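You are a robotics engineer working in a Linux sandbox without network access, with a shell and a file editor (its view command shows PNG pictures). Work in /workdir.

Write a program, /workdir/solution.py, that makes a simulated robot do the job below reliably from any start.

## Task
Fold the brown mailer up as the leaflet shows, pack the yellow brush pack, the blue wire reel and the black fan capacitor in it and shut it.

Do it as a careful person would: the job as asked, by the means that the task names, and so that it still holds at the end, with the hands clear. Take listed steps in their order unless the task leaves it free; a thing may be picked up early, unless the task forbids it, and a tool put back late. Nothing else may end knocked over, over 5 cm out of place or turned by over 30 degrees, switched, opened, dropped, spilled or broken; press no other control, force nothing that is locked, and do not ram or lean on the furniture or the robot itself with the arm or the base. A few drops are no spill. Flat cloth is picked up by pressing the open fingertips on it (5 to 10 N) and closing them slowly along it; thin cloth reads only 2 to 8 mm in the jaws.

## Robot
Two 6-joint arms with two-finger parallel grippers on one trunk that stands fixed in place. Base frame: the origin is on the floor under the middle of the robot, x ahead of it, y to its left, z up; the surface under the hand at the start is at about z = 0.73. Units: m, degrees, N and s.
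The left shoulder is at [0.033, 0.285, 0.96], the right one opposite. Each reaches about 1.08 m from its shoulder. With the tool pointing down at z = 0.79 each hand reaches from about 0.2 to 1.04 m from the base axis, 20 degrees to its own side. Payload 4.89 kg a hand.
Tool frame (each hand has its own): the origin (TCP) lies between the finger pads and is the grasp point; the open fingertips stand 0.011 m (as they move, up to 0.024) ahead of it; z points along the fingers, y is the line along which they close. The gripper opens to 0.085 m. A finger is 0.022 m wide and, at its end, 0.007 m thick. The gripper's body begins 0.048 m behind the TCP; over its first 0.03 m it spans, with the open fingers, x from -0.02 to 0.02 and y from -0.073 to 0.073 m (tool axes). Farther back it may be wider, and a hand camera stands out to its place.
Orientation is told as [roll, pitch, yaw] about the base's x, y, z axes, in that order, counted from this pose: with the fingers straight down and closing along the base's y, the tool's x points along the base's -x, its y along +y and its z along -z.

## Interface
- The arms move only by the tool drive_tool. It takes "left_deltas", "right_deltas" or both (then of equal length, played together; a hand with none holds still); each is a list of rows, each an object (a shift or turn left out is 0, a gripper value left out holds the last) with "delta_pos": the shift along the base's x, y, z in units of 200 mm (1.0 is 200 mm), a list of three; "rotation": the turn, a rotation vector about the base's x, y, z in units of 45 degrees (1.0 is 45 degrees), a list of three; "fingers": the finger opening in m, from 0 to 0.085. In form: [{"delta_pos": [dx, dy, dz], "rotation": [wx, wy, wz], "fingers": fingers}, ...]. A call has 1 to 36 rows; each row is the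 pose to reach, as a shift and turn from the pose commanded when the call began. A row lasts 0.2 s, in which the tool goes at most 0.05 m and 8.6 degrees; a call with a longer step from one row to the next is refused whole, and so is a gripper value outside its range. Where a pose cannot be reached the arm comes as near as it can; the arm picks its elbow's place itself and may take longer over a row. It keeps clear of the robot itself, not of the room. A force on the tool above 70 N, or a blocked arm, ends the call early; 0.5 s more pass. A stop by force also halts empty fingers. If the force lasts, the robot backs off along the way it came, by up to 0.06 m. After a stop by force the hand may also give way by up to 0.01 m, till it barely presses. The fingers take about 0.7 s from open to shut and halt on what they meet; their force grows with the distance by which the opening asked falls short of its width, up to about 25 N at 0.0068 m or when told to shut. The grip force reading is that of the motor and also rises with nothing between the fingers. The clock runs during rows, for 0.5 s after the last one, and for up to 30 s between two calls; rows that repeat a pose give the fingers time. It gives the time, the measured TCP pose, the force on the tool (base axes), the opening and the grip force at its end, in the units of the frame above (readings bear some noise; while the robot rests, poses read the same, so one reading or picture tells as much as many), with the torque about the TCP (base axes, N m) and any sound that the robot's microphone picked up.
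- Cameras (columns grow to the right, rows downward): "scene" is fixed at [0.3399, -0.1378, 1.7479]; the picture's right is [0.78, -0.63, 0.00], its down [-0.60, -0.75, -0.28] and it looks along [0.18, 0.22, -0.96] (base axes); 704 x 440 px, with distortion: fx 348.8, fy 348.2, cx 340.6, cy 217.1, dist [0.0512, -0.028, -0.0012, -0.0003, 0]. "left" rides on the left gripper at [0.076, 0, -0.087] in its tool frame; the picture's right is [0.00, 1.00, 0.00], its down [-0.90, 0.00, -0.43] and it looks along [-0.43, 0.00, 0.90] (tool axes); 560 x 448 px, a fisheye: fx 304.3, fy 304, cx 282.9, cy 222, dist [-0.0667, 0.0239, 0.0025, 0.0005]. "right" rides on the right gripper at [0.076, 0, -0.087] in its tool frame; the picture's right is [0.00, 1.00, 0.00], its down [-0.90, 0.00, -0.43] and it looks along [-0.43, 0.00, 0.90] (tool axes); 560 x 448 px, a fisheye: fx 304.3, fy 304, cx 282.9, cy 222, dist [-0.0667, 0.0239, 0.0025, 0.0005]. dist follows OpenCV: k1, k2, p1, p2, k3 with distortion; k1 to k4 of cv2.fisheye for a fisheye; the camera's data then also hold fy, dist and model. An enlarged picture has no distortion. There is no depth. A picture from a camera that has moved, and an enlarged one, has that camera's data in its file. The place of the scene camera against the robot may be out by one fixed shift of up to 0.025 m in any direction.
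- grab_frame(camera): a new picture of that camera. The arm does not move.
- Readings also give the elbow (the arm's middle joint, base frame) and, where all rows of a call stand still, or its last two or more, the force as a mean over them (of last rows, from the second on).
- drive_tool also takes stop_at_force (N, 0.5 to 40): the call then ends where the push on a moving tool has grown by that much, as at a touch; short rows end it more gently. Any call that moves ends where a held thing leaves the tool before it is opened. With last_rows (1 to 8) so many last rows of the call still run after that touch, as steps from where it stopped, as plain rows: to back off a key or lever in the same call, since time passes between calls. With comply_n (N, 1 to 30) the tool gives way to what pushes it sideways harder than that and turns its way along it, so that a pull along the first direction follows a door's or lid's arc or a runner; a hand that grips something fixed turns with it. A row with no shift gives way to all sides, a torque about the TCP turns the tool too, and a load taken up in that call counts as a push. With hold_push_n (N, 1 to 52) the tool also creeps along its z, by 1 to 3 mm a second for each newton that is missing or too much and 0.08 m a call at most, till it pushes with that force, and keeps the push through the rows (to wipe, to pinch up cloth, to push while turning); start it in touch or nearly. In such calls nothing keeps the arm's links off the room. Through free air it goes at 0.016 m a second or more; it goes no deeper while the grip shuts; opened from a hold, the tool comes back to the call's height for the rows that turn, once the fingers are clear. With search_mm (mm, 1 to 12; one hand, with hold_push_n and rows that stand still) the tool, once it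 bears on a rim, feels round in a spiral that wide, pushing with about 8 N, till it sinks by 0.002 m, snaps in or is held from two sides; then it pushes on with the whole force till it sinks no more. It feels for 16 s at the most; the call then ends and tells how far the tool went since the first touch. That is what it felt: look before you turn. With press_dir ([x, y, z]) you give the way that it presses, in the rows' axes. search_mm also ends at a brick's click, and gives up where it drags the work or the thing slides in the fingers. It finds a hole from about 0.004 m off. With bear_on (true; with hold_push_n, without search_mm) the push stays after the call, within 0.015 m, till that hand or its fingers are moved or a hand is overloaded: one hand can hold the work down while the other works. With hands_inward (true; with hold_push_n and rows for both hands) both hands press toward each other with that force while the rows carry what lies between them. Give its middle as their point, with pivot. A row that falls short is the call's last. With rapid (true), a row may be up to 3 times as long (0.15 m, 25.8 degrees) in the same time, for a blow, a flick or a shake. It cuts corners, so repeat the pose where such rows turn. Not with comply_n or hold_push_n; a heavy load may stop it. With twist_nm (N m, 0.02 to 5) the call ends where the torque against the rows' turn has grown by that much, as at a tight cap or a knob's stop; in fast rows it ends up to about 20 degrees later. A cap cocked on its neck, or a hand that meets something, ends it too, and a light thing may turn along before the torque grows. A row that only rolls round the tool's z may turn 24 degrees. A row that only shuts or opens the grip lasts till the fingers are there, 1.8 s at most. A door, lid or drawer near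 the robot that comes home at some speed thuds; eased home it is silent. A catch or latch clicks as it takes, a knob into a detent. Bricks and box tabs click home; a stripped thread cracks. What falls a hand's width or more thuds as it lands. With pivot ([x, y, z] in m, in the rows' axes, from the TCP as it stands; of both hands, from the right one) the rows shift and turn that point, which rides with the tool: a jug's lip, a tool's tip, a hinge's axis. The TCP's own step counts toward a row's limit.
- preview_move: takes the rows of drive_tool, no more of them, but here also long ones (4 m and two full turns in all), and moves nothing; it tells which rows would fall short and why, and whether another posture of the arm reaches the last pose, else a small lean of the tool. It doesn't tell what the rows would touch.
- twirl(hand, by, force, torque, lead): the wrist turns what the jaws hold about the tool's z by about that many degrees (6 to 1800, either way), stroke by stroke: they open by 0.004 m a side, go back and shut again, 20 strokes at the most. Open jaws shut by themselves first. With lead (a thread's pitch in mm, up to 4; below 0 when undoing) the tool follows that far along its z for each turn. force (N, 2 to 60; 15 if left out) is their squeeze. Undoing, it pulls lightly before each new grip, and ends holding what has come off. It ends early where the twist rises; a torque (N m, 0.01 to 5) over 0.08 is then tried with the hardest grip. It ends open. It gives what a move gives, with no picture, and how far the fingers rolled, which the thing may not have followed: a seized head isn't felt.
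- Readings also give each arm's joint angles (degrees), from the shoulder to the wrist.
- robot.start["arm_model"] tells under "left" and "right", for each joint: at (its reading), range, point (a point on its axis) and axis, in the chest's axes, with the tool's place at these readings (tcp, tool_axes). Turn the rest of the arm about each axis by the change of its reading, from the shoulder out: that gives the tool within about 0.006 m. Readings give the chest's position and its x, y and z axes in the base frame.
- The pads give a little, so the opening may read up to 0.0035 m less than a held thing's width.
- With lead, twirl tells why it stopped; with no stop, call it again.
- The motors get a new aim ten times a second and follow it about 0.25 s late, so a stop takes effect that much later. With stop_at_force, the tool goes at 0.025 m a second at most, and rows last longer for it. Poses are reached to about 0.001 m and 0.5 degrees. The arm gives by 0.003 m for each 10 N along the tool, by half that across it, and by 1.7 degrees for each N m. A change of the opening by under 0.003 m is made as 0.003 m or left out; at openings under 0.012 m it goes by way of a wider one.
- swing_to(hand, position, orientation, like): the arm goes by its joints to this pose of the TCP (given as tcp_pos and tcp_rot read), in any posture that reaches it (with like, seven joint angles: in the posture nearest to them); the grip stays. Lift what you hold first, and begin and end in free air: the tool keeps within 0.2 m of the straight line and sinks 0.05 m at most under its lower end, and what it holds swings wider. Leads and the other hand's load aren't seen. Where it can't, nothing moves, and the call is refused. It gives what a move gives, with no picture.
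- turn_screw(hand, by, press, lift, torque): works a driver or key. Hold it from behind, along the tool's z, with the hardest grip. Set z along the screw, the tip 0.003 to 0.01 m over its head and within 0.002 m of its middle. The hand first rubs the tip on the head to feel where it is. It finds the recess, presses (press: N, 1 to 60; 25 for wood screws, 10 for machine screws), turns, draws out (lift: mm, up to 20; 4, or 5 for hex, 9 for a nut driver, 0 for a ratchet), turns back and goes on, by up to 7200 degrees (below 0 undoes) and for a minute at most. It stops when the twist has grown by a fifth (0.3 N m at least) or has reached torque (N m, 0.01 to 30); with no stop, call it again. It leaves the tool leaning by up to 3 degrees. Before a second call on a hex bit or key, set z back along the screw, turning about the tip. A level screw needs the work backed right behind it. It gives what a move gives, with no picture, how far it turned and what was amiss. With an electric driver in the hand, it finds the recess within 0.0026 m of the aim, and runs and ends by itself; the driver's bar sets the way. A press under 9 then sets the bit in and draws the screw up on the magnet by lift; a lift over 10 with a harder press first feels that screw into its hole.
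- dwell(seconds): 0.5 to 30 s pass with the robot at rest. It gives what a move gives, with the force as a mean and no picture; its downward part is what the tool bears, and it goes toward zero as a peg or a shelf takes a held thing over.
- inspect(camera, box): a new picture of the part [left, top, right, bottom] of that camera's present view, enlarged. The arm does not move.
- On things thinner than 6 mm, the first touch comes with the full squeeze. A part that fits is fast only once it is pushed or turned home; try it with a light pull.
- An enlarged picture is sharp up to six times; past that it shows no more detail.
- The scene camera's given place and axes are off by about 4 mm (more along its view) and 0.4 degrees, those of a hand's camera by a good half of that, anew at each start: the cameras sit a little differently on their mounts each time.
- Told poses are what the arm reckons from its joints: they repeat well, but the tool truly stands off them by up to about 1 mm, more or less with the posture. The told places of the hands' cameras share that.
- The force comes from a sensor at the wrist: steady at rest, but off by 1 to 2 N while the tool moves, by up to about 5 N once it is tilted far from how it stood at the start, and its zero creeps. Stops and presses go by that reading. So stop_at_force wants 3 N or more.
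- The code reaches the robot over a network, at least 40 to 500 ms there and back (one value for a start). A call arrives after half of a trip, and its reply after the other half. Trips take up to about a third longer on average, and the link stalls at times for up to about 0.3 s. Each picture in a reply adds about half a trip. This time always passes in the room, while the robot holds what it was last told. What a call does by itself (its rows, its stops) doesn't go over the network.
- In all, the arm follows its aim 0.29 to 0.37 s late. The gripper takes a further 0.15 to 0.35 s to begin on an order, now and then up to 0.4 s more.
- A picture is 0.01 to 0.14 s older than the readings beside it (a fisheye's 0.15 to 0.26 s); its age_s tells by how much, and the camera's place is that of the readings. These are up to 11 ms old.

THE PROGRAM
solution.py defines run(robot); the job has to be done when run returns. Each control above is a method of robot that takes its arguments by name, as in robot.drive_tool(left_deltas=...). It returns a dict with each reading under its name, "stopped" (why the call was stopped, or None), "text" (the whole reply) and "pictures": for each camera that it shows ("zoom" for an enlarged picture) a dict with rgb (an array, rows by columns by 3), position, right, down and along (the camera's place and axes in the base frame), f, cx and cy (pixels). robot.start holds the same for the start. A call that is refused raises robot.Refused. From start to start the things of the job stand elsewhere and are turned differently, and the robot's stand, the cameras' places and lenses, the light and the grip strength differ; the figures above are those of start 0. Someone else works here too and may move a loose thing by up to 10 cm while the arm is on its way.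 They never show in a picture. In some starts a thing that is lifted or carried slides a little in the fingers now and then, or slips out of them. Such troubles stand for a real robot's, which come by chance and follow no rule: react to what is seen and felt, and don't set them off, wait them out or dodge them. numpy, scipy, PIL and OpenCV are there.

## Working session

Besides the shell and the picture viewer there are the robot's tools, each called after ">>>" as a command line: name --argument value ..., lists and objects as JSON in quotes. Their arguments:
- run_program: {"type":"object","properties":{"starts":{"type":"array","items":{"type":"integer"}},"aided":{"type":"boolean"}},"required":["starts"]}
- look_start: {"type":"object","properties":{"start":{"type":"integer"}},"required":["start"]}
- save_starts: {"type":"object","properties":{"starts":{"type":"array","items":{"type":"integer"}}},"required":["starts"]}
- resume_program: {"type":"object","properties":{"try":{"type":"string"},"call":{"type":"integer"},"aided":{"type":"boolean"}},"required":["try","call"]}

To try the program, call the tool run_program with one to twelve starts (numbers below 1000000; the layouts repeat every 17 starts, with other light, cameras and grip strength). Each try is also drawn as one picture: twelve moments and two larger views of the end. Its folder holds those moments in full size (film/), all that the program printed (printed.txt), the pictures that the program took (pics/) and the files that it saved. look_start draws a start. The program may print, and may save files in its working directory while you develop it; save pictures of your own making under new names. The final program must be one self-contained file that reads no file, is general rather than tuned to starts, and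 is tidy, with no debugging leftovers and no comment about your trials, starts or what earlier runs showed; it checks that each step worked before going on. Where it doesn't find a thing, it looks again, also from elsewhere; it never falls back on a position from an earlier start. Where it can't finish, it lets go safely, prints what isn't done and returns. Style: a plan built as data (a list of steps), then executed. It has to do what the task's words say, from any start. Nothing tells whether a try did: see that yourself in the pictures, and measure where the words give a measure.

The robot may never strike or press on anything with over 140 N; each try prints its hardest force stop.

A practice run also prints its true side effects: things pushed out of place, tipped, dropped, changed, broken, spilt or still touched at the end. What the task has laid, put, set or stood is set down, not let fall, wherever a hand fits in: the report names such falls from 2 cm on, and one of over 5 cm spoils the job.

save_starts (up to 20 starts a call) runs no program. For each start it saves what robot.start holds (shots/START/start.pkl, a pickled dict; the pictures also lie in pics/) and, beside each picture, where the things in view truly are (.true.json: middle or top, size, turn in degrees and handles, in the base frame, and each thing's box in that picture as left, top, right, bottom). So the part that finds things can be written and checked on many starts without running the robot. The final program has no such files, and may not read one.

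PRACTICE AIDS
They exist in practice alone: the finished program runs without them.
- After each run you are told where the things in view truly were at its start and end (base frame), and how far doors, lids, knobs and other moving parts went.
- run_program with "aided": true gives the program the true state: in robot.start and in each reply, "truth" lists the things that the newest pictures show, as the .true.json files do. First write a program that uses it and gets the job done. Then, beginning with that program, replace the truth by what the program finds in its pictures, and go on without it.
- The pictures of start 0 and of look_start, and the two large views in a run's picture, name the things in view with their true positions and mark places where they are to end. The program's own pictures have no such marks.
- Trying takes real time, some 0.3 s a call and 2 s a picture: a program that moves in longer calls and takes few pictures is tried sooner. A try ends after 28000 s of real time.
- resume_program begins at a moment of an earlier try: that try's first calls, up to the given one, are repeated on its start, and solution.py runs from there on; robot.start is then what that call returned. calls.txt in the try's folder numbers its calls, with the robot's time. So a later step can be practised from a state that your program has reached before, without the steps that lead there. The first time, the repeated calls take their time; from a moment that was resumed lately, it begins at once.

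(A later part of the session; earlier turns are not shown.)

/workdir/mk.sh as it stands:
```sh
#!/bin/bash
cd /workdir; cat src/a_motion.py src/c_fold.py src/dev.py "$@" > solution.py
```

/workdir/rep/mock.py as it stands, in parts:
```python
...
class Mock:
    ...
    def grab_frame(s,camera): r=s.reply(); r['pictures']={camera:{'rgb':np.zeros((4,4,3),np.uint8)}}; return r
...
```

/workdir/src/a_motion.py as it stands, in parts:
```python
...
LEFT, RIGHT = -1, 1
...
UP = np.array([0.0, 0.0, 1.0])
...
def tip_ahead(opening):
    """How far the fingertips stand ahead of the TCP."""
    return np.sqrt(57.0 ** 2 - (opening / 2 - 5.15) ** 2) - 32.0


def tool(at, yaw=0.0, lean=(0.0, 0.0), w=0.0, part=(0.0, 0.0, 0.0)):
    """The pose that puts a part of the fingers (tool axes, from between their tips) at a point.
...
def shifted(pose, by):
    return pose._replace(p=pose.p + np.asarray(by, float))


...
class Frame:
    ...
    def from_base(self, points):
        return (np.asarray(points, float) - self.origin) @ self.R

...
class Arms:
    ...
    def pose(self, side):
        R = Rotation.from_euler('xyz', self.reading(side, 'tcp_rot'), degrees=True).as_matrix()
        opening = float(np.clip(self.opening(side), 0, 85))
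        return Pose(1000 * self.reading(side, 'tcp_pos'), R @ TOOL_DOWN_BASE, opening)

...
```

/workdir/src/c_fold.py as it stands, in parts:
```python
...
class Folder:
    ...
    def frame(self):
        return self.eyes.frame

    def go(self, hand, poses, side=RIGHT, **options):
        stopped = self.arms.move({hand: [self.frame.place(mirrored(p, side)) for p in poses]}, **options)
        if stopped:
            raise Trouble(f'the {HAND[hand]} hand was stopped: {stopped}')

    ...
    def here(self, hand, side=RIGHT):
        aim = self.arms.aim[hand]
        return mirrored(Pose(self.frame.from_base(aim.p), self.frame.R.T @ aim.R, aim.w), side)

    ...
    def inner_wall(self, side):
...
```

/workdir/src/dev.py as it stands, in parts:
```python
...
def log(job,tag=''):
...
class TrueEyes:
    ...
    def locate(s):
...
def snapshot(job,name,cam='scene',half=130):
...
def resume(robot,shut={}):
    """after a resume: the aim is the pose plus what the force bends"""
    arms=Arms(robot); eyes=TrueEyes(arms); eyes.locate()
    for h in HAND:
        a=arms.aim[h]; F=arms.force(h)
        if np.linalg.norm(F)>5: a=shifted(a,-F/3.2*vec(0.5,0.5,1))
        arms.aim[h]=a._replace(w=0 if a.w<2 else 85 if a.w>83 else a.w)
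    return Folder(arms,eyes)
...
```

>>> run_program --starts '[4,1]' --aided true

```text
start 4: the program ran to its end; ended at 256 s after 104 calls; force stops 0; side effects: spares box left front ear is still touched; spares box left back ear is still touched; picture: runs/023_start4/film.png
truly, at the start (base frame, m): brown mailer middle [0.53, 0.081, 0.731], turned -90.0 degrees; yellow brush pack middle [0.509, -0.268, 0.738], turned -179.0 degrees; brown mailer inside top [0.534, 0.081, 0.733], turned -90.0 degrees; blue wire reel middle [0.604, -0.215, 0.738], turned -136.0 degrees; black fan capacitor middle [0.59, 0.395, 0.738], turned 106.0 degrees; brown mailer right inner wall middle [0.531, -0.138, 0.731], turned to 0.0 degrees (shut 90.0, open 0.0); brown mailer right back ear middle [0.63, -0.047, 0.731], turned to 0.0 degrees (shut 90.0, open 0.0); brown mailer right wall top middle [0.531, -0.099, 0.731], turned to 0.0 degrees (shut 90.0, open 0.0); brown mailer right lid wing middle [0.73, -0.037, 0.731], turned to 0.0 degrees (shut 90.0, open 0.0); brown mailer right outer wall middle [0.531, -0.059, 0.731], turned to 0.0 degrees (shut 90.0, open 0.0); brown mailer left outer wall middle [0.529, 0.221, 0.731], turned to 0.0 degrees (shut 90.0, open 0.0); brown mailer left wall top middle [0.529, 0.261, 0.731], turned to 0.0 degrees (shut 90.0, open 0.0); brown mailer left front ear middle [0.43, 0.21, 0.731], turned to -0.0 degrees (shut 90.0, open 0.0); brown mailer left inner wall middle [0.529, 0.3, 0.731], turned to 0.0 degrees (shut 90.0, open 0.0); brown mailer left back ear middle [0.628, 0.211, 0.731], turned to 0.0 degrees (shut 90.0, open 0.0); brown mailer front wall middle [0.429, 0.081, 0.731], turned to 0.0 degrees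 (shut 90.0, open 0.0)
truly, at the end (base frame, m): brown mailer middle [0.425, 0.05, 0.731], turned -90.0 degrees; yellow brush pack middle [0.509, -0.268, 0.738], turned -179.0 degrees; brown mailer inside top [0.429, 0.05, 0.733], turned -90.0 degrees; blue wire reel middle [0.604, -0.215, 0.738], turned -136.0 degrees; black fan capacitor middle [0.59, 0.395, 0.738], turned 106.0 degrees; brown mailer left front ear middle [0.39, 0.149, 0.766], turned to 90.0 degrees (shut 90.0, open 0.0); brown mailer left back ear middle [0.469, 0.149, 0.772], turned to 91.0 degrees (shut 90.0, open 0.0); brown mailer left outer wall middle [0.425, 0.181, 0.755], turned to 40.8 degrees (shut 90.0, open 0.0); brown mailer left wall top middle [0.425, 0.211, 0.782], turned to 1.2 degrees (shut 90.0, open 0.0); brown mailer left inner wall middle [0.424, 0.239, 0.808], turned to 1.2 degrees (shut 90.0, open 0.0); brown mailer left lid wing middle [0.516, 0.17, 0.864], turned to 0.0 degrees (shut 90.0, open 0.0); brown mailer right inner wall middle [0.426, -0.139, 0.81], turned to 1.3 degrees (shut 90.0, open 0.0); brown mailer front wall middle [0.362, 0.049, 0.768], turned to 91.0 degrees (shut 90.0, open 0.0); brown mailer back wall middle [0.498, 0.05, 0.767], turned to 76.7 degrees (shut 90.0, open 0.0); brown mailer lid middle [0.516, 0.05, 0.864], turned to 3.8 degrees (shut 90.0, open 0.0); brown mailer right wall top middle [0.426, -0.111, 0.782], turned to 1.3 degrees (shut 90.0, open 0.0)
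truly, parts that move: brown mailer right inner wall turns from 90 (shut) to 0 (open) degrees: 0 at the start, 0 to 6.7 on the way, 1.3 at the end; brown mailer right back ear turns from 90 (shut) to 0 (open) degrees: 0 at the start, -1.1 to 152.9 on the way, 89.7 at the end; brown mailer right wall top turns from 90 (shut) to 0 (open) degrees: 0 at the start, 0 to 7.9 on the way, 1.3 at the end; brown mailer right lid wing turns from 90 (shut) to 0 (open) degrees: 0 at the start, 0 to 1.6 on the way, 0.9 at the end; brown mailer right outer wall turns from 90 (shut) to 0 (open) degrees: 0 at the start, -0.7 to 90.3 on the way, 90.3 at the end; brown mailer left outer wall turns from 90 (shut) to 0 (open) degrees: 0 at the start, -0.2 to 90.3 on the way, 40.8 at the end; brown mailer left wall top turns from 90 (shut) to 0 (open) degrees: 0 at the start, -0.5 to 7.4 on the way, 1.2 at the end; brown mailer left front ear turns from 90 (shut) to 0 (open) degrees: -0 at the start, -8.2 to 153.8 on the way, 90 at the end
424 52 731 -90.0 t0 L[-0.2 0.9 29.1] R[0.5 -1.4 -0.6]
127 back ear free: lfe=-1 rfe=-1 lbe=-1 rbe=90 rt=1 rw=1 | 424 52 731 -90.0 t0 L[-1.1 0.2 29.1] R[-0.4 0.  0.4]
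136 front ear over: F=78 B=73 lfe=-1 rfe=154 lbe=-1 rbe=90 li=1 rt=1 | 424 52 731 -90.0 t0 L[0.2 0.6 29.2] R[0.2 1.4 1.8]
144 front ear free: F=78 lfe=-1 rfe=99 lbe=-1 rbe=90 li=1 rt=1 | 424 52 731 -90.0 t0 L[-1.  0.2 29. ] R[-0.5 0.  0.4]
166 back ear over: F=78 B=74 lfe=-1 rfe=90 lbe=154 rbe=90 rt=1 | 424 52 731 -90.0 t0 L[-0.3 -0.4 -1.2] R[-2.3 -2. 27.4]
174 back ear free: lfe=-1 rfe=90 lbe=91 rbe=90 rt=1 | 424 52 731 -90.0 t0 L[2.5 0.3 0.1] R[-1.2 -2.1 27.1]
183 front ear over: F=78 B=74 lfe=154 rfe=90 lbe=91 rbe=90 rt=1 | 424 52 731 -90.0 t0 L[0.5 1.7 1.1] R[-2.8 -2. 26.8]
191 front ear free: F=78 lfe=98 rfe=90 lbe=91 rbe=90 rt=1 | 424 52 731 -90.0 t0 L[2.8 -0.  0.1] R[-1.3 -1.7 26.2]
198 pinched: F=90 B=72 lfe=90 rfe=90 lbe=91 rbe=90 rt=1 | 425 49 732 -90.0 t0 L[2.7 0.4 -0.6] R[-0.3 -0.3 -0.2]
200 tilted: F=90 B=68 lfe=90 rfe=90 lbe=91 rbe=90 rt=1 | 430 50 753 -90.0 t20 L[2.5 0.1 -0.2] R[-0.4 -0.2 0.3]
207 on fork: F=90 B=67 lfe=90 rfe=90 lbe=91 rbe=90 lo=8 lt=4 li=4 rt=1 | 425 50 732 -90.0 t0 L[3.4 0.4 -0.7] R[1.5 -2.1 12.7]
210 raise50: F=90 B=67 lfe=90 rfe=90 lbe=91 rbe=90 lo=43 lt=7 li=7 | 425 50 732 -90.0 t0 L[2.6 -0.1 -0.5] R[1.2 -0.9 12.4]
213 up: F=90 lid=4 lfe=90 rfe=90 lbe=91 rbe=90 lo=90 lt=6 li=6 | 425 49 731 -90.0 t0 L[0.3 0.1 1.8] R[2.3 -1.2 10.7]
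218 free: F=82 B=67 lid=4 lfe=90 rfe=90 rbe=90 lt=1 li=1 rw=1 | 425 50 731 -90.0 t0 L[2.8 -0.1 0. ] R[-0.2 -0.4 0.2]
224 pinched: F=90 B=66 lfe=90 rfe=90 lbe=91 lo=41 lt=1 li=1 rt=1 | 425 50 732 -90.0 t0 L[0.1 1. 0.8] R[-1. -0.4 0.1]
226 tilted: F=90 B=66 lfe=90 rfe=90 lbe=91 lo=41 lt=1 li=1 rt=1 | 430 49 754 -90.0 t20 L[1.6 0.4 0.9] R[-0.7 -0.2 0.1]
232 on fork: F=90 B=66 lfe=90 rfe=90 lbe=91 rbe=90 lo=41 lt=1 ro=8 rt=4 ri=4 | 425 50 732 -90.0 t0 L[-1.6 -0.8 12.8] R[0.5 0.6 -0.5]
235 raise50: F=90 lfe=90 rfe=90 lbe=91 rbe=90 lo=41 lt=1 ro=44 rt=7 ri=6 rw=1 | 426 51 732 -89.0 t0 L[-2.2 -1.1 16.3] R[0.5 -0.4 -0.1]
238 up: F=90 lfe=90 rfe=90 lbe=91 rbe=91 lo=41 lt=1 ro=90 rt=8 ri=7 rw=1 | 426 50 732 -90.0 t0 L[-0. -1.3 15.5] R[0.9 -0.4 1. ]
243 free: F=82 B=66 lid=4 lfe=90 rfe=90 lbe=91 lo=41 lt=1 li=1 rt=1 ri=1 | 425 50 731 -90.0 t0 L[1.3 1.3 0.4] R[-0.8 0.2 0.1]
the left hand met 6.3 N where it should meet 8.0 N
256 fail: F=91 B=77 lid=4 lfe=90 lbe=91 lo=41 lt=1 li=1 rt=1 ri=1 | 425 50 731 -90.0 t0 L[0.1 0.7 6. ] R[-0.7 -0.3 0.3]

start 1: the program ran to its end; ended at 274 s after 115 calls; force stops 0; side effects: spares box left front ear is still touched; spares box left back ear is still touched; picture: runs/023_start1/film.png
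truly, at the start (base frame, m): brown mailer middle [0.683, 0.056, 0.731], turned -81.0 degrees; yellow brush pack middle [0.644, -0.346, 0.738], turned 118.0 degrees; brown mailer inside top [0.687, 0.057, 0.733], turned -81.0 degrees; blue wire reel middle [0.819, -0.274, 0.738], turned 70.0 degrees; black fan capacitor middle [0.748, 0.376, 0.738], turned 116.0 degrees; brown mailer left front ear middle [0.565, 0.169, 0.731], turned to -0.0 degrees (shut 90.0, open 0.0); brown mailer left wall top middle [0.656, 0.234, 0.731], turned to 0.0 degrees (shut 90.0, open 0.0); brown mailer left outer wall middle [0.662, 0.195, 0.731], turned to 0.0 degrees (shut 90.0, open 0.0); brown mailer left inner wall middle [0.65, 0.273, 0.731], turned to 0.0 degrees (shut 90.0, open 0.0); brown mailer front wall middle [0.584, 0.041, 0.731], turned to 0.0 degrees (shut 90.0, open 0.0); brown mailer left back ear middle [0.761, 0.199, 0.731], turned to 0.0 degrees (shut 90.0, open 0.0); brown mailer right front ear middle [0.605, -0.086, 0.731], turned to -0.0 degrees (shut 90.0, open 0.0); brown mailer back wall middle [0.783, 0.072, 0.731], turned to -0.0 degrees (shut 90.0, open 0.0); brown mailer right inner wall middle [0.717, -0.16, 0.731], turned to 0.0 degrees (shut 90.0, open 0.0); brown mailer right wall top middle [0.711, -0.121, 0.731], turned to 0.0 degrees (shut 90.0, open 0.0); brown mailer right outer wall middle [0.705, -0.082, 0.731], turned to 0.0 degrees (shut 90.0, open 0.0)
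truly, at the end (base frame, m): brown mailer middle [0.636, 0.051, 0.731], turned -89.0 degrees; yellow brush pack middle [0.644, -0.346, 0.738], turned 118.0 degrees; brown mailer inside top [0.64, 0.051, 0.733], turned -89.0 degrees; blue wire reel middle [0.819, -0.274, 0.738], turned 70.0 degrees; black fan capacitor middle [0.748, 0.376, 0.738], turned 116.0 degrees; brown mailer left front ear middle [0.598, 0.149, 0.767], turned to 90.7 degrees (shut 90.0, open 0.0); brown mailer left back ear middle [0.678, 0.151, 0.773], turned to 90.9 degrees (shut 90.0, open 0.0); brown mailer left outer wall middle [0.633, 0.182, 0.756], turned to 41.0 degrees (shut 90.0, open 0.0); brown mailer left wall top middle [0.632, 0.212, 0.782], turned to 1.2 degrees (shut 90.0, open 0.0); brown mailer left inner wall middle [0.631, 0.24, 0.809], turned to 1.2 degrees (shut 90.0, open 0.0); brown mailer left lid wing middle [0.726, 0.173, 0.864], turned to 0.0 degrees (shut 90.0, open 0.0); brown mailer right inner wall middle [0.641, -0.138, 0.81], turned to 1.3 degrees (shut 90.0, open 0.0); brown mailer front wall middle [0.572, 0.049, 0.768], turned to 89.2 degrees (shut 90.0, open 0.0); brown mailer back wall middle [0.709, 0.053, 0.767], turned to 75.6 degrees (shut 90.0, open 0.0); brown mailer lid middle [0.729, 0.053, 0.864], turned to 4.7 degrees (shut 90.0, open 0.0); brown mailer right wall top middle [0.64, -0.109, 0.783], turned to 1.3 degrees (shut 90.0, open 0.0)
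truly, parts that move: brown mailer left front ear turns from 90 (shut) to 0 (open) degrees: -0 at the start, -5.9 to 154.1 on the way, 90.7 at the end; brown mailer left wall top turns from 90 (shut) to 0 (open) degrees: 0 at the start, -0.5 to 7.8 on the way, 1.2 at the end; brown mailer left outer wall turns from 90 (shut) to 0 (open) degrees: 0 at the start, -0.1 to 90.3 on the way, 41 at the end; brown mailer left inner wall turns from 90 (shut) to 0 (open) degrees: 0 at the start, 0 to 6.6 on the way, 1.2 at the end; brown mailer front wall turns from 90 (shut) to 0 (open) degrees: 0 at the start, -5.1 to 137.9 on the way, 89.2 at the end; brown mailer left back ear turns from 90 (shut) to 0 (open) degrees: 0 at the start, -3.7 to 153.9 on the way, 90.9 at the end; brown mailer right front ear turns from 90 (shut) to 0 (open) degrees: -0 at the start, -5.9 to 154.4 on the way, 90.4 at the end; brown mailer back wall turns from 90 (shut) to 0 (open) degrees: -0 at the start, -1.1 to 88.4 on the way, 75.6 at the end
 L[-0.3 -0.9 27.8] R[1.7 -1.6 0.4]
139 back ear free: lfe=-1 rfe=-1 lbe=-1 rbe=90 rt=1 rw=1 | 635 51 731 -89.0 t0 L[-0.4 -1.5 27.8] R[-1.4 -1.1 -1.2]
148 front ear over: F=77 B=74 lfe=-1 rfe=154 lbe=-1 rbe=90 rt=1 | 635 51 731 -89.0 t0 L[-0.2 -0.8 27.6] R[0.2 0.5 -0.7]
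156 front ear free: F=77 lfe=-1 rfe=100 lbe=-1 rbe=90 rt=1 | 635 51 732 -89.0 t0 L[-0.7 -0.9 27.3] R[-1.3 -1.4 -0.9]
181 back ear over: F=77 B=76 lfe=-1 rfe=91 lbe=154 rbe=90 rt=1 | 635 51 731 -89.0 t0 L[-0.2 -0.7 0.5] R[2. -1.7 29.1]
189 back ear free: lfe=-1 rfe=90 lbe=91 rbe=90 rt=1 | 635 51 731 -89.0 t0 L[-0. -1.3 -0.1] R[2.6 -2.6 29.4]
199 front ear over: F=78 B=76 lfe=154 rfe=90 lbe=91 rbe=90 rt=1 | 635 51 731 -89.0 t0 L[-1.5 0.6 0.2] R[2.1 -2.6 29.7]
206 front ear free: F=78 lfe=99 rfe=90 lbe=91 rbe=90 rt=1 | 635 51 731 -89.0 t0 L[0.4 -0.6 0.2] R[2.7 -2.2 29.2]
214 pinched: F=90 B=73 lfe=90 rfe=90 lbe=91 rbe=90 rt=1 | 635 50 732 -89.0 t0 L[-0.6 -1.7 0.3] R[-0.1 -1.3 0.3]
216 tilted: F=90 B=68 lfe=90 rfe=90 lbe=91 rbe=90 rt=1 | 640 51 754 -89.0 t20 L[-0.4 -1.1 0.2] R[-0.3 -0.8 0.8]
223 on fork: F=90 B=67 lfe=90 rfe=90 lbe=91 rbe=90 lo=8 lt=4 li=4 rt=1 | 636 50 732 -89.0 t0 L[-0.5 -0.9 -0.3] R[-0. -1.4 13. ]
226 raise50: F=90 B=67 lfe=90 rfe=90 lbe=91 rbe=90 lo=44 lt=7 li=6 | 636 50 731 -89.0 t0 L[-0.6 -1.9 -1. ] R[0.6 -1.7 13.1]
229 up: F=90 lid=5 lfe=90 rfe=90 lbe=91 rbe=90 lo=90 lt=8 li=7 | 636 50 731 -89.0 t0 L[-1.6 -1.3 -0.5] R[0.3 -1.1 11.8]
234 free: F=81 B=68 lid=5 lfe=90 rfe=90 rbe=90 lt=1 li=1 rw=1 | 636 50 731 -89.0 t0 L[0.1 -1.1 -0.5] R[0.  0.6 -0.3]
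241 pinched: F=90 B=67 lfe=90 rfe=90 lbe=91 lo=41 lt=1 li=1 rt=1 | 636 51 731 -89.0 t0 L[0.1 0.3 0.4] R[-1.4 -1. -2.1]
243 tilted: F=90 B=66 lfe=90 rfe=90 lbe=91 lo=41 lt=1 li=1 rt=1 | 640 51 753 -89.0 t20 L[-0. -0.7 0.3] R[-1.2 -0.7 -2.1]
249 on fork: F=90 B=66 lfe=90 rfe=90 lbe=91 rbe=90 lo=41 lt=1 ro=9 rt=4 ri=4 | 636 51 732 -89.0 t0 L[-1.8 -1.4 11.6] R[-1. -0.9 -3.5]
252 raise50: F=90 lfe=90 rfe=90 lbe=91 rbe=90 lo=41 lt=1 ro=44 rt=7 ri=6 rw=1 | 636 51 731 -89.0 t0 L[-1.4 -1.2 12.3] R[-0.3 -1.3 -2.3]
255 up: F=90 lfe=90 rfe=90 lbe=91 rbe=91 lo=41 lt=1 ro=90 rt=8 ri=6 rw=1 | 636 51 731 -89.0 t0 L[-0.5 -1.3 11.9] R[1.1 -1.3 -1.5]
260 free: F=81 B=66 lid=5 lfe=90 rfe=90 lbe=91 lo=41 lt=1 li=1 rt=1 ri=1 | 636 51 731 -89.0 t0 L[0.4 0.1 -0.2] R[-2. -0.8 -2.2]
the left hand met 5.6 N where it should meet 8.0 N
273 fail: F=89 B=76 lid=5 lfe=91 lbe=91 lo=41 lt=1 li=1 rt=1 ri=1 | 636 51 731 -89.0 t0 L[-0.5 -0.2 5.7] R[-1.6 -0.5 -1.9]
```

```bash
cd /workdir && head -22 runs/023_start4/printed.txt | cut -c1-220; head -22 runs/023_start1/printed.txt | cut -c1-220; ls runs/023_start4 runs/023_start4/*/ | head -60; tail -22 runs/023_start4/calls.txt | cut -c1-150
```

```text
15 dragged [-117.6  -37.2    0. ] -0.2: rt=1 | 444 53 732 -90.0 t0 L[-0.2 0.7 0. ] R[-0.8 -0.1 -0.1]
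24 dragged [-18.   -4.5   0. ] 0.0: rt=1 | 432 50 732 -90.0 t0 L[0.1 0.7 -0.1] R[-0.3 -0.2 -0.1]
32 seesaw: F=-5 B=-1 | 427 49 756 -90.0 t16 L[0.3 -2.9 3.5] R[-0.6 0.  0.2]
37 on fork: F=-1 lfe=1 rw=2 | 428 50 750 -90.0 t12 L[-0.6 0.  0.7] R[-0.6 -0.2 -0.3]
42 held: B=6 lid=5 lfe=1 rw=1 | 425 52 731 -90.0 t0 L[0.1 -0.1 24.6] R[-0. -0.3 -0.9]
46 push70: B=60 lid=11 tuck=2 lfe=1 rw=1 | 425 52 731 -90.0 t0 L[0.1 1. 23.6] R[0. 1.9 0.2]
48 back: B=22 tuck=1 lfe=1 rw=1 | 425 52 731 -90.0 t0 L[0.1 -0. 23.9] R[-0.7 0.3 0.2]
61 push95: B=87 lid=9 tuck=1 lfe=1 rw=1 | 424 52 732 -90.0 t0 L[1.5 0.7 21.5] R[0.6 1.4 0.5]
63 push149: lid=17 tuck=1 lfe=1 lbe=-2 rw=1 | 424 52 732 -90.0 t0 L[1.4 0.1 21.9] R[0.2 1.7 1.6]
73 free: B=77 lid=5 tuck=1 lfe=1 lbe=-1 rw=1 | 424 52 732 -90.0 t0 L[-0. -0.3 21.8] R[-0.8 0.3 0.9]
85 held: B=76 lfe=1 lbe=-1 rt=1 | 424 52 731 -90.0 t0 L[-0.5 1.9 32.2] R[-0.2 -1.3 -1.4]
87 push30: F=32 B=76 lfe=1 lbe=-1 rt=1 | 424 52 731 -90.0 t0 L[-0.5 -0.9 32.6] R[0.8 -3.9 -4.6]
91 push143: F=139 B=76 lfe=-8 rfe=-8 lbe=-1 rbe=-1 rt=1 rw=1 | 424 52 731 -90.0 t0 L[-0.2 -0.3 32. ] R[0.3 -6.5 3.6]
101 free: F=81 B=76 lid=5 lfe=-1 rfe=-1 lbe=-1 rw=1 | 424 52 731 -90.0 t0 L[-0.4 0. 32.3] R[-0.4 -1.3 -1.1]
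118 back ear over: F=81 B=73 lfe=-1 rfe=-1 lbe=-1 rbe=153 rt=1 | 424 52 731 -90.0 t0 L[-0.2 0.9 29.1] R[0.5 -1.4 -0.6]
127 back ear free: lfe=-1 rfe=-1 lbe=-1 rbe=90 rt=1 rw=1 | 424 52 731 -90.0 t0 L[-1.1 0.2 29.1] R[-0.4 0.  0.4]
136 front ear over: F=78 B=73 lfe=-1 rfe=154 lbe=-1 rbe=90 li=1 rt=1 | 424 52 731 -90.0 t0 L[0.2 0.6 29.2] R[0.2 1.4 1.8]
144 front ear free: F=78 lfe=-1 rfe=99 lbe=-1 rbe=90 li=1 rt=1 | 424 52 731 -90.0 t0 L[-1.  0.2 29. ] R[-0.5 0.  0.4]
166 back ear over: F=78 B=74 lfe=-1 rfe=90 lbe=154 rbe=90 rt=1 | 424 52 731 -90.0 t0 L[-0.3 -0.4 -1.2] R[-2.3 -2. 27.4]
174 back ear free: lfe=-1 rfe=90 lbe=91 rbe=90 rt=1 | 424 52 731 -90.0 t0 L[2.5 0.3 0.1] R[-1.2 -2.1 27.1]
183 front ear over: F=78 B=74 lfe=154 rfe=90 lbe=91 rbe=90 rt=1 | 424 52 731 -90.0 t0 L[0.5 1.7 1.1] R[-2.8 -2. 26.8]
191 front ear free: F=78 lfe=98 rfe=90 lbe=91 rbe=90 rt=1 | 424 52 731 -90.0 t0 L[2.8 -0.  0.1] R[-1.3 -1.7 26.2]
14 dragged [-56.4  -7.2   0. ] -10.8: rt=1 | 651 51 732 -85.0 t0 L[-0.7 -0.4 -0.3] R[-0.4 -0.  0. ]
25 dragged [-22.5  -1.5   0. ] -7.6: rt=1 | 642 50 732 -87.0 t0 L[0.3 -0.  0. ] R[-0. -0.2 -0.2]
35 dragged [-9.  0.  0.] -3.9: rt=1 | 638 50 732 -89.0 t0 L[-0.2 0.1 -0.2] R[0.3 0.5 0.8]
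43 seesaw: F=-5 B=-1 | 633 50 760 -89.0 t18 L[-0.2 -2.4 3.7] R[-1.8 -1.1 -1.5]
48 on fork: F=-1 lfe=2 rw=2 | 635 50 752 -89.0 t11 L[0.2 -0.  0.1] R[-1.4 -0.8 -2.6]
54 held: B=6 lid=5 lfe=1 rw=1 | 636 51 731 -89.0 t0 L[-1.1 -0.7 25.1] R[-1.5 -1.5 -2.6]
57 push70: B=62 lid=11 tuck=2 lfe=1 rw=1 | 636 51 731 -89.0 t0 L[-0.9 -0.7 25.2] R[-1.5 -0.2 -2. ]
60 back: B=23 tuck=1 lfe=1 rw=1 | 636 51 731 -89.0 t0 L[-1.3 -0.7 25. ] R[-2. -1. -2.1]
73 push95: B=88 lid=9 tuck=1 lfe=1 li=1 rw=1 | 635 51 732 -89.0 t0 L[-0.6 -1.7 22.5] R[-0.3 0.9 -0.7]
76 push149: lid=17 tuck=1 lfe=1 lbe=-2 li=1 rw=1 | 635 51 732 -89.0 t0 L[-0.8 -1.3 22.7] R[-0.6 1.3 0.5]
85 free: B=77 lid=6 tuck=1 lfe=1 lbe=-1 li=1 rw=1 | 635 51 732 -89.0 t0 L[-0.2 -0.6 22.4] R[-1.7 -1.1 -1.9]
98 held: B=77 lfe=1 lbe=-1 li=1 rt=1 | 635 51 731 -89.0 t0 L[-0.1 -0.1 32.2] R[0.3 -1.  0. ]
100 push30: F=32 B=77 lfe=1 lbe=-1 li=1 rt=1 | 635 51 731 -89.0 t0 L[-0.2 -0.1 32.2] R[-0.5 -2.8 -3.6]
104 push143: F=137 B=76 lfe=-4 rfe=-4 lbe=-1 rbe=-1 rt=1 rw=1 | 635 51 731 -89.0 t0 L[0.3 0.6 31.6] R[1.4 -5.1 5.2]
113 free: F=80 B=76 lid=6 lfe=-1 rfe=-1 lbe=-1 li=1 rw=1 | 635 51 731 -89.0 t0 L[0.1 -0. 32.4] R[0.3 -2. -0.2]
130 back ear over: F=80 B=74 lfe=-1 rfe=-1 lbe=-1 rbe=154 rt=1 | 635 51 731 -89.0 t0 L[-0.3 -0.9 27.8] R[1.7 -1.6 0.4]
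139 back ear free: lfe=-1 rfe=-1 lbe=-1 rbe=90 rt=1 rw=1 | 635 51 731 -89.0 t0 L[-0.4 -1.5 27.8] R[-1.4 -1.1 -1.2]
148 front ear over: F=77 B=74 lfe=-1 rfe=154 lbe=-1 rbe=90 rt=1 | 635 51 731 -89.0 t0 L[-0.2 -0.8 27.6] R[0.2 0.5 -0.7]
156 front ear free: F=77 lfe=-1 rfe=100 lbe=-1 rbe=90 rt=1 | 635 51 732 -89.0 t0 L[-0.7 -0.9 27.3] R[-1.3 -1.4 -0.9]
181 back ear over: F=77 B=76 lfe=-1 rfe=91 lbe=154 rbe=90 rt=1 | 635 51 731 -89.0 t0 L[-0.2 -0.7 0.5] R[2. -1.7 29.1]
189 back ear free: lfe=-1 rfe=90 lbe=91 rbe=90 rt=1 | 635 51 731 -89.0 t0 L[-0. -1.3 -0.1] R[2.6 -2.6 29.4]
199 front ear over: F=78 B=76 lfe=154 rfe=90 lbe=91 rbe=90 rt=1 | 635 51 731 -89.0 t0 L[-1.5 0.6 0.2] R[2.1 -2.6 29.7]
runs/023_start4:
a_back.png
b_ears.png
c_outer.png
calls.txt
film
film.png
pics
printed.txt
solution.py
z_end.png

runs/023_start4/film/:
00_0s.png
01_15s.png
02_30s.png
03_48s.png
04_69s.png
05_91s.png
06_104s.png
07_131s.png
08_160s.png
09_193s.png
10_216s.png
11_256s.png

runs/023_start4/pics/:
000_left.json
000_left.png
000_right.json
000_right.png
000_scene.json
000_scene.png
002_scene.json
002_scene.png
044_zoom.json
044_zoom.png
094_zoom.json
094_zoom.png
122_zoom.json
122_zoom.png
132_zoom.json
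132_zoom.png
83 222.5 s drive_tool
84 224.2 s drive_tool
85 226.3 s drive_tool
86 227.5 s drive_tool
87 229.6 s drive_tool
88 230.8 s drive_tool
89 232.1 s drive_tool
90 235.3 s drive_tool
91 238.0 s drive_tool
92 241.3 s drive_tool
93 243.3 s drive_tool
94 243.6 s inspect
95 245.7 s drive_tool
96 246.9 s drive_tool
97 248.2 s drive_tool
98 249.5 s drive_tool
99 250.7 s drive_tool
100 252.0 s drive_tool
101 253.2 s drive_tool
102 254.5 s drive_tool
103 255.7 s drive_tool
104 256.0 s inspect
```

View /workdir/runs/023_start4/film.png

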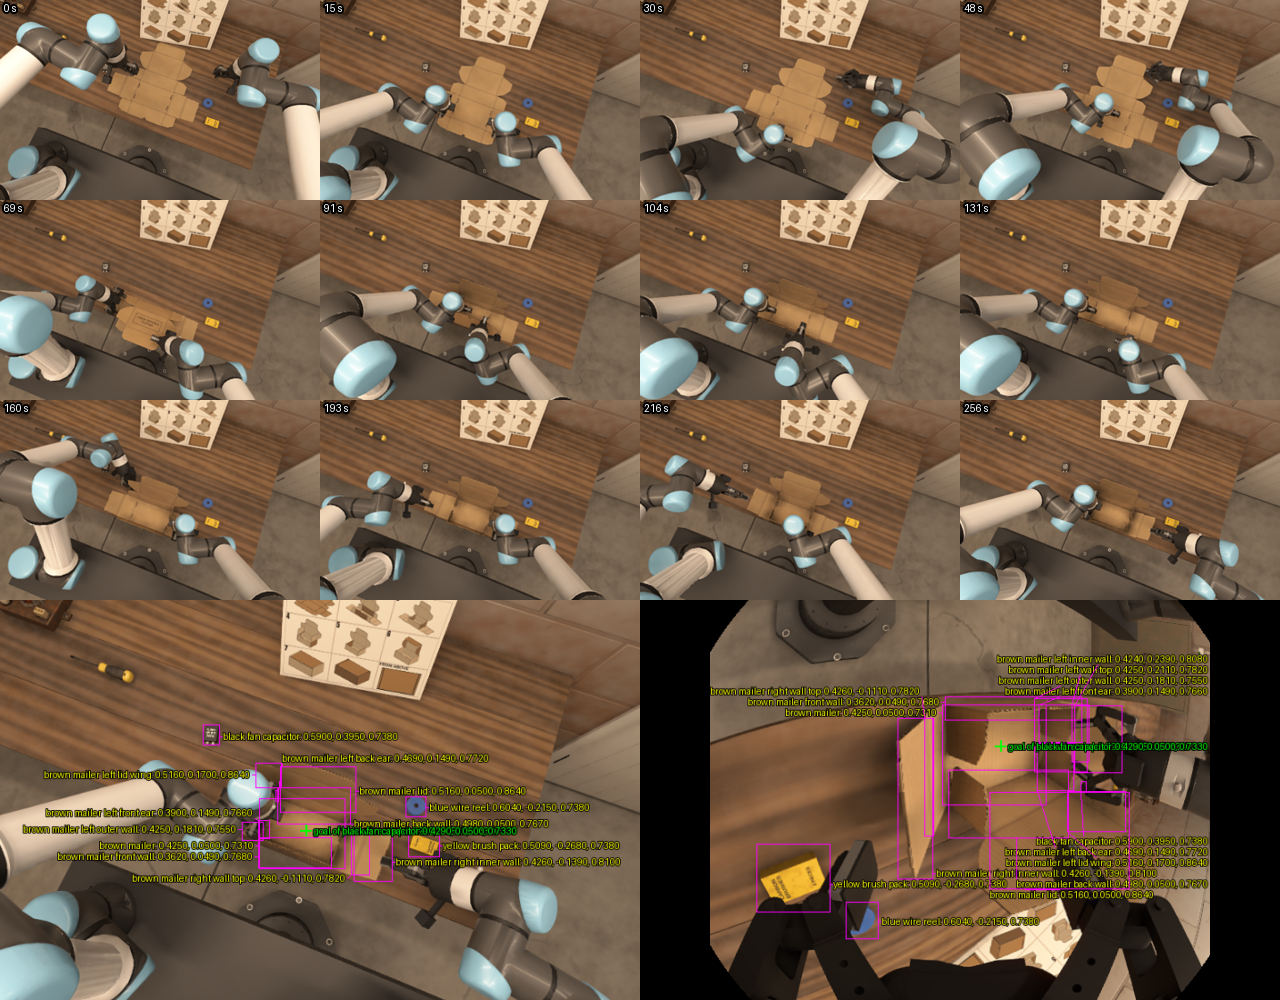

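```bash
cd /workdir && python - <<'EOF'
import json,glob
for f in glob.glob('shots/4/pics/*scene.true.json')+glob.glob('shots/0/pics/*scene.true.json'):
    d=json.load(open(f))
    for t in (d if isinstance(d,list) else d.get('things',d)):
        print({k:v for k,v in t.items() if k not in('box',)})
    break
EOF
ls runs/023_start4/film; python -c "
from PIL import Image
a=[Image.open('/workdir/runs/023_start4/'+n+'.png') for n in ('c_outer','z_end')]
print(a[0].size)
im=Image.new('RGB',(a[0].width*2,a[0].height)); im.paste(a[0],(0,0)); im.paste(a[1],(a[0].width,0)); im.save('/workdir/m1.png')"
```

```text
{'name': 'brown mailer', 'centre': [0.53, 0.081, 0.731], 'size': [0.206, 0.128, 0.003], 'yaw': -90.0, 'tilt': 0, 'foot_top_z': [0.73, 0.733]}
{'name': 'yellow brush pack', 'centre': [0.509, -0.268, 0.738], 'size': [0.04, 0.07, 0.016], 'yaw': -179.0, 'tilt': 0, 'foot_top_z': [0.73, 0.746]}
{'name': 'brown mailer inside', 'top': [0.534, 0.081, 0.733], 'size': [0.162, 0.101], 'yaw': -90.0}
{'name': 'blue wire reel', 'centre': [0.604, -0.215, 0.738], 'size': [0.052, 0.052, 0.017], 'yaw': -136.0, 'tilt': 0, 'foot_top_z': [0.73, 0.747]}
{'name': 'black fan capacitor', 'centre': [0.59, 0.395, 0.738], 'size': [0.038, 0.055, 0.017], 'yaw': 106.0, 'tilt': 0, 'foot_top_z': [0.73, 0.747]}
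{'name': 'brown mailer right inner wall', 'centre': [0.531, -0.138, 0.731], 'handles': [[0.531, -0.166, 0.731]], 'moves': 'turns', 'axis': [-1.0, -0.01, 0.0], 'pivot': [0.531, -0.102, 0.731], 'now': 0.0, 'shut_open': [90.0, 0.0]}
{'name': 'brown mailer right back ear', 'centre': [0.63, -0.047, 0.731], 'handles': [[0.626, -0.07, 0.731]], 'moves': 'turns', 'axis': [-1.0, -0.01, 0.0], 'pivot': [0.632, -0.018, 0.731], 'now': 0.0, 'shut_open': [90.0, 0.0]}
{'name': 'brown mailer right wall top', 'centre': [0.531, -0.099, 0.731], 'moves': 'turns', 'axis': [-1.0, -0.01, 0.0], 'pivot': [0.531, -0.095, 0.731], 'now': 0.0, 'shut_open': [90.0, 0.0]}
{'name': 'brown mailer right lid wing', 'centre': [0.73, -0.037, 0.731], 'handles': [[0.743, -0.066, 0.731]], 'moves': 'turns', 'axis': [-1.0, -0.01, 0.0], 'pivot': [0.728, -0.01, 0.731], 'now': 0.0, 'shut_open': [90.0, 0.0]}
{'name': 'brown mailer right outer wall', 'centre': [0.531, -0.059, 0.731], 'moves': 'turns', 'axis': [-1.0, -0.01, 0.0], 'pivot': [0.53, -0.022, 0.731], 'now': 0.0, 'shut_open': [90.0, 0.0]}
{'name': 'brown mailer left outer wall', 'centre': [0.529, 0.221, 0.731], 'moves': 'turns', 'axis': [1.0, 0.01, 0.0], 'pivot': [0.529, 0.185, 0.731], 'now': 0.0, 'shut_open': [90.0, 0.0]}
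{'name': 'brown mailer left wall top', 'centre': [0.529, 0.261, 0.731], 'moves': 'turns', 'axis': [1.0, 0.01, 0.0], 'pivot': [0.529, 0.258, 0.731], 'now': 0.0, 'shut_open': [90.0, 0.0]}
{'name': 'brown mailer left front ear', 'centre': [0.43, 0.21, 0.731], 'handles': [[0.434, 0.233, 0.731]], 'moves': 'turns', 'axis': [1.0, 0.01, 0.0], 'pivot': [0.428, 0.181, 0.731], 'now': -0.0, 'shut_open': [90.0, 0.0]}
{'name': 'brown mailer left inner wall', 'centre': [0.529, 0.3, 0.731], 'handles': [[0.528, 0.329, 0.731]], 'moves': 'turns', 'axis': [1.0, 0.01, 0.0], 'pivot': [0.529, 0.264, 0.731], 'now': 0.0, 'shut_open': [90.0, 0.0]}
{'name': 'brown mailer left back ear', 'centre': [0.628, 0.211, 0.731], 'handles': [[0.624, 0.234, 0.731]], 'moves': 'turns', 'axis': [1.0, 0.01, 0.0], 'pivot': [0.63, 0.182, 0.731], 'now': 0.0, 'shut_open': [90.0, 0.0]}
{'name': 'brown mailer front wall', 'centre': [0.429, 0.081, 0.731], 'moves': 'turns', 'axis': [-0.01, 1.0, 0.0], 'pivot': [0.466, 0.081, 0.731], 'now': 0.0, 'shut_open': [90.0, 0.0]}
00_0s.png
01_15s.png
02_30s.png
03_48s.png
04_69s.png
05_91s.png
06_104s.png
07_131s.png
08_160s.png
09_193s.png
10_216s.png
11_256s.png
(704, 442)
```

View /workdir/m1.png

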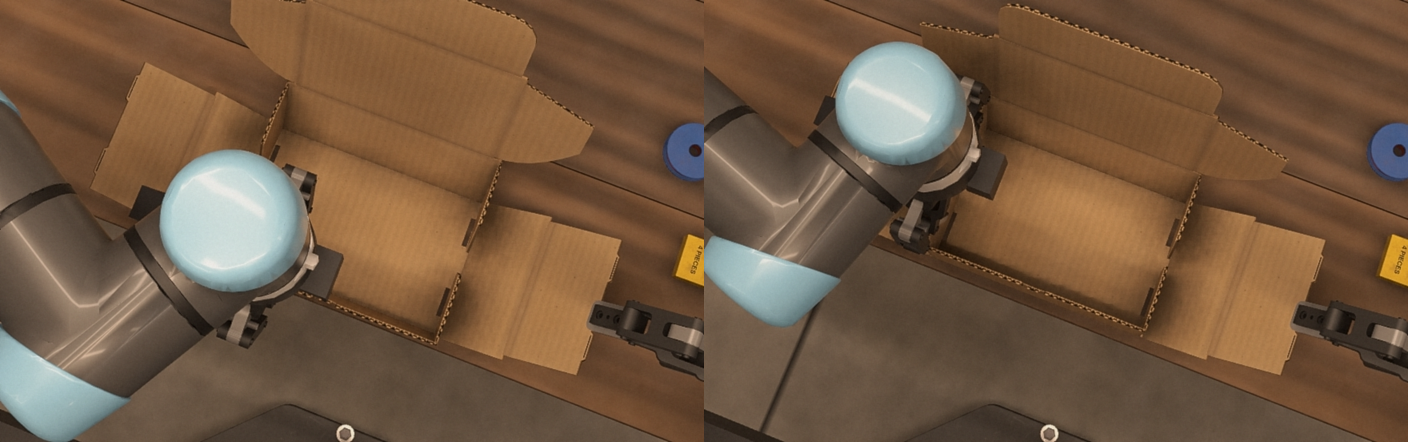

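```bash
cd /workdir && cat > ex/e10.py <<'EOF'
def where(J,h):
    p=J.arms.pose(h); q=J.frame.from_base(p.p+p.R[:,2]*tip_ahead(p.w)); return f'tip{q} w{p.w:.1f}'
def run(robot):
    J=resume(robot); J.arms.reply={**J.arms.reply,**robot.grab_frame(camera='scene')}; J.eyes.locate(); side=RIGHT
    def on_ears(w,z,v=0): return tool((-101,v,z),-90,(0,0),w)
    try:
        J.go(-side, [shifted(J.here(-side, side), 40 * UP), shifted(on_ears(80, 140), (0, -25, 0)), shifted(on_ears(80, 100), (0, -10, 0)), on_ears(80, 82)], side)
        for z in (78,75,72,69,66):
            J.go(LEFT,[on_ears(80,z)]*2); log(J,f'z{z} '+where(J,LEFT))
        for w in (70,60,50):
            J.go(LEFT,[on_ears(w,66)]*4); log(J,f'w{w} '+where(J,LEFT))
        snapshot(J,'hold',half=100)
        J.inner_wall(RIGHT)
    except Trouble as e: print(e); log(J,'fail')
    snapshot(J,'z_end',half=100)
EOF
./mk.sh ex/e10.py
```

```text
(no output)
```

>>> resume_program --try "runs/023_start4" --call 94 --aided true

```text
start 4: the program ran to its end; ended at 272 s after 19 calls; force stops 1, the hardest at 72 N; side effects: spares box left front ear is still touched; spares box left back ear is still touched; spares box right side is still touched; spares box right inner is still touched; picture: runs/024_start4/film.png
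truly, at the start (base frame, m): brown mailer middle [0.53, 0.081, 0.731], turned -90.0 degrees; yellow brush pack middle [0.509, -0.268, 0.738], turned -179.0 degrees; brown mailer inside top [0.534, 0.081, 0.733], turned -90.0 degrees; blue wire reel middle [0.604, -0.215, 0.738], turned -136.0 degrees; black fan capacitor middle [0.59, 0.395, 0.738], turned 106.0 degrees; brown mailer right inner wall middle [0.531, -0.138, 0.731], turned to 0.0 degrees (shut 90.0, open 0.0); brown mailer right back ear middle [0.63, -0.047, 0.731], turned to 0.0 degrees (shut 90.0, open 0.0); brown mailer right wall top middle [0.531, -0.099, 0.731], turned to 0.0 degrees (shut 90.0, open 0.0); brown mailer right lid wing middle [0.73, -0.037, 0.731], turned to 0.0 degrees (shut 90.0, open 0.0); brown mailer right outer wall middle [0.531, -0.059, 0.731], turned to 0.0 degrees (shut 90.0, open 0.0); brown mailer left outer wall middle [0.529, 0.221, 0.731], turned to 0.0 degrees (shut 90.0, open 0.0); brown mailer left wall top middle [0.529, 0.261, 0.731], turned to 0.0 degrees (shut 90.0, open 0.0); brown mailer left front ear middle [0.43, 0.21, 0.731], turned to -0.0 degrees (shut 90.0, open 0.0); brown mailer left inner wall middle [0.529, 0.3, 0.731], turned to 0.0 degrees (shut 90.0, open 0.0); brown mailer left back ear middle [0.628, 0.211, 0.731], turned to 0.0 degrees (shut 90.0, open 0.0); brown mailer front wall middle [0.429, 0.081, 0.731], turned to 0.0 degrees (shut 90.0, open 0.0)
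truly, at the end (base frame, m): brown mailer middle [0.428, 0.06, 0.731], turned -90.0 degrees; yellow brush pack middle [0.509, -0.268, 0.738], turned -179.0 degrees; brown mailer inside top [0.432, 0.06, 0.733], turned -90.0 degrees; blue wire reel middle [0.604, -0.215, 0.738], turned -136.0 degrees; black fan capacitor middle [0.59, 0.395, 0.738], turned 106.0 degrees; brown mailer right wall top middle [0.428, -0.039, 0.806], turned to 72.8 degrees (shut 90.0, open 0.0); brown mailer right inner wall middle [0.428, -0.005, 0.789], turned to 46.5 degrees (shut 90.0, open 0.0); brown mailer right outer wall middle [0.428, -0.043, 0.768], turned to 90.3 degrees (shut 90.0, open 0.0); brown mailer left front ear middle [0.393, 0.158, 0.766], turned to 94.1 degrees (shut 90.0, open 0.0); brown mailer left back ear middle [0.468, 0.158, 0.77], turned to 94.0 degrees (shut 90.0, open 0.0); brown mailer right front ear middle [0.393, -0.039, 0.766], turned to 90.6 degrees (shut 90.0, open 0.0); brown mailer right back ear middle [0.468, -0.037, 0.77], turned to 94.8 degrees (shut 90.0, open 0.0); brown mailer left outer wall middle [0.428, 0.192, 0.755], turned to 39.6 degrees (shut 90.0, open 0.0); brown mailer left wall top middle [0.428, 0.223, 0.78], turned to 1.1 degrees (shut 90.0, open 0.0); brown mailer right lid wing middle [0.507, -0.059, 0.866], turned to 0.9 degrees (shut 90.0, open 0.0); brown mailer left lid wing middle [0.508, 0.18, 0.866], turned to 0.0 degrees (shut 90.0, open 0.0)
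truly, parts that move: brown mailer right inner wall turns from 90 (shut) to 0 (open) degrees: 0 at the start, 0 to 46.5 on the way, 46.5 at the end; brown mailer right back ear turns from 90 (shut) to 0 (open) degrees: 0 at the start, -1.1 to 152.9 on the way, 94.8 at the end; brown mailer right wall top turns from 90 (shut) to 0 (open) degrees: 0 at the start, 0 to 72.8 on the way, 72.8 at the end; brown mailer right lid wing turns from 90 (shut) to 0 (open) degrees: 0 at the start, 0 to 1.6 on the way, 0.9 at the end; brown mailer right outer wall turns from 90 (shut) to 0 (open) degrees: 0 at the start, -0.7 to 90.4 on the way, 90.3 at the end; brown mailer left outer wall turns from 90 (shut) to 0 (open) degrees: 0 at the start, -0.2 to 90.3 on the way, 39.6 at the end; brown mailer left wall top turns from 90 (shut) to 0 (open) degrees: 0 at the start, -0.5 to 7.4 on the way, 1.1 at the end; brown mailer left front ear turns from 90 (shut) to 0 (open) degrees: -0 at the start, -8.2 to 153.8 on the way, 94.1 at the end
247 z78 tip[-100.8    0.1   78.9] w79.9: F=82 B=66 lid=4 lfe=90 lbe=91 lo=41 lt=1 li=1 rt=1 ri=1 | 425 50 731 -90.0 t0 L[0.3 0.9 0.6] R[-0.6 -0.3 0.3]
248 z75 tip[-100.8    0.8   77.1] w79.9: F=82 B=66 lid=4 lfe=90 lbe=91 lo=41 lt=1 li=1 rt=1 ri=1 | 425 50 732 -90.0 t0 L[0. 0.3 2.5] R[-0.6 -0.2 0. ]
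250 z72 tip[-100.8    0.8   74.8] w80.2: F=82 B=69 lid=4 lfe=89 lbe=91 lo=41 lt=1 li=1 rt=1 ri=1 | 425 50 731 -90.0 t0 L[0.2 0.8 5.1] R[-0.7 0.  0.3]
251 z69 tip[-100.8    0.8   72.3] w81.3: F=86 B=72 lid=4 lfe=90 lbe=91 lo=41 lt=1 li=1 rt=1 ri=1 | 425 50 731 -90.0 t0 L[1.1 0.7 5.8] R[-0.7 -0.3 0.2]
252 z66 tip[-100.7    0.8   69.6] w81.9: F=89 B=75 lid=4 lfe=90 lbe=91 lo=41 lt=1 li=1 rt=1 ri=1 | 425 50 731 -90.0 t0 L[-0.1 -0.3 6.4] R[-0.6 -0.3 0.2]
254 w70 tip[-100.8    0.4   68.5] w70.4: F=92 B=79 lid=4 lfe=90 lbe=91 lo=41 lt=1 li=1 rt=1 ri=1 | 425 50 731 -90.0 t0 L[0.4 0.4 5.4] R[-0.5 -0.2 0.2]
256 w60 tip[-100.6    0.6   69.1] w59.5: F=92 B=79 lid=4 lfe=90 lbe=90 lo=41 lt=1 li=1 rt=1 ri=1 | 425 50 732 -90.0 t0 L[1.2 -0.  7. ] R[-0.7 0.  0.2]
257 w50 tip[-100.6    0.1   69. ] w50.0: F=92 B=79 lid=4 lfe=90 lbe=90 lo=41 lt=1 li=1 rt=1 ri=1 | 426 50 731 -90.0 t0 L[0.8 -0.7 6.4] R[-0.7 0.  0.5]
260 again: lfe=89 rfe=90 lbe=90 rbe=90 lo=41 lt=1 li=1 ro=54 rt=2 ri=1 | 426 50 732 -90.0 t0 L[1.2 -0.6 5.6] R[-0.3 -0.8 1.1]
264 pushed: lfe=90 rfe=90 lbe=91 rbe=96 lo=41 lt=1 li=1 ro=90 rt=64 ri=17 | 426 50 731 -90.0 t0 L[0.3 -0.1 6.9] R[2.3 -0.  3.8]
267 roll120: lfe=90 rfe=90 lbe=91 rbe=96 lo=41 lt=1 li=1 ro=90 rt=67 ri=26 | 426 50 731 -90.0 t0 L[0.1 -0.2 5.7] R[3.1 -6.3 32.3]
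270 roll150: lfe=90 rfe=90 lbe=91 rbe=96 lo=41 lt=1 li=1 ro=90 rt=66 ri=27 | 426 50 731 -90.0 t0 L[1.1 0.3 5.3] R[-9.9 -10.4 57.8]
the right hand was stopped: stopped in row 6 (right hand): the force on the tool passed its limit at 72 N (the readings are from after the stop); the commanded pose is now the measured one
271 fail: lfe=90 rfe=90 lbe=91 rbe=95 lo=40 lt=1 li=1 ro=90 rt=67 ri=28 rw=1 | 427 53 731 -90.0 t0 L[0.7 -1.8 8.8] R[4.4 -0.7 11.4]
    ! stops so far: 1, the hardest at 72 N / stopped in row 6 (right hand): the force on the tool passed its limit at 72 N (the readings are from after the stop); the commanded pose is now the measured one
```

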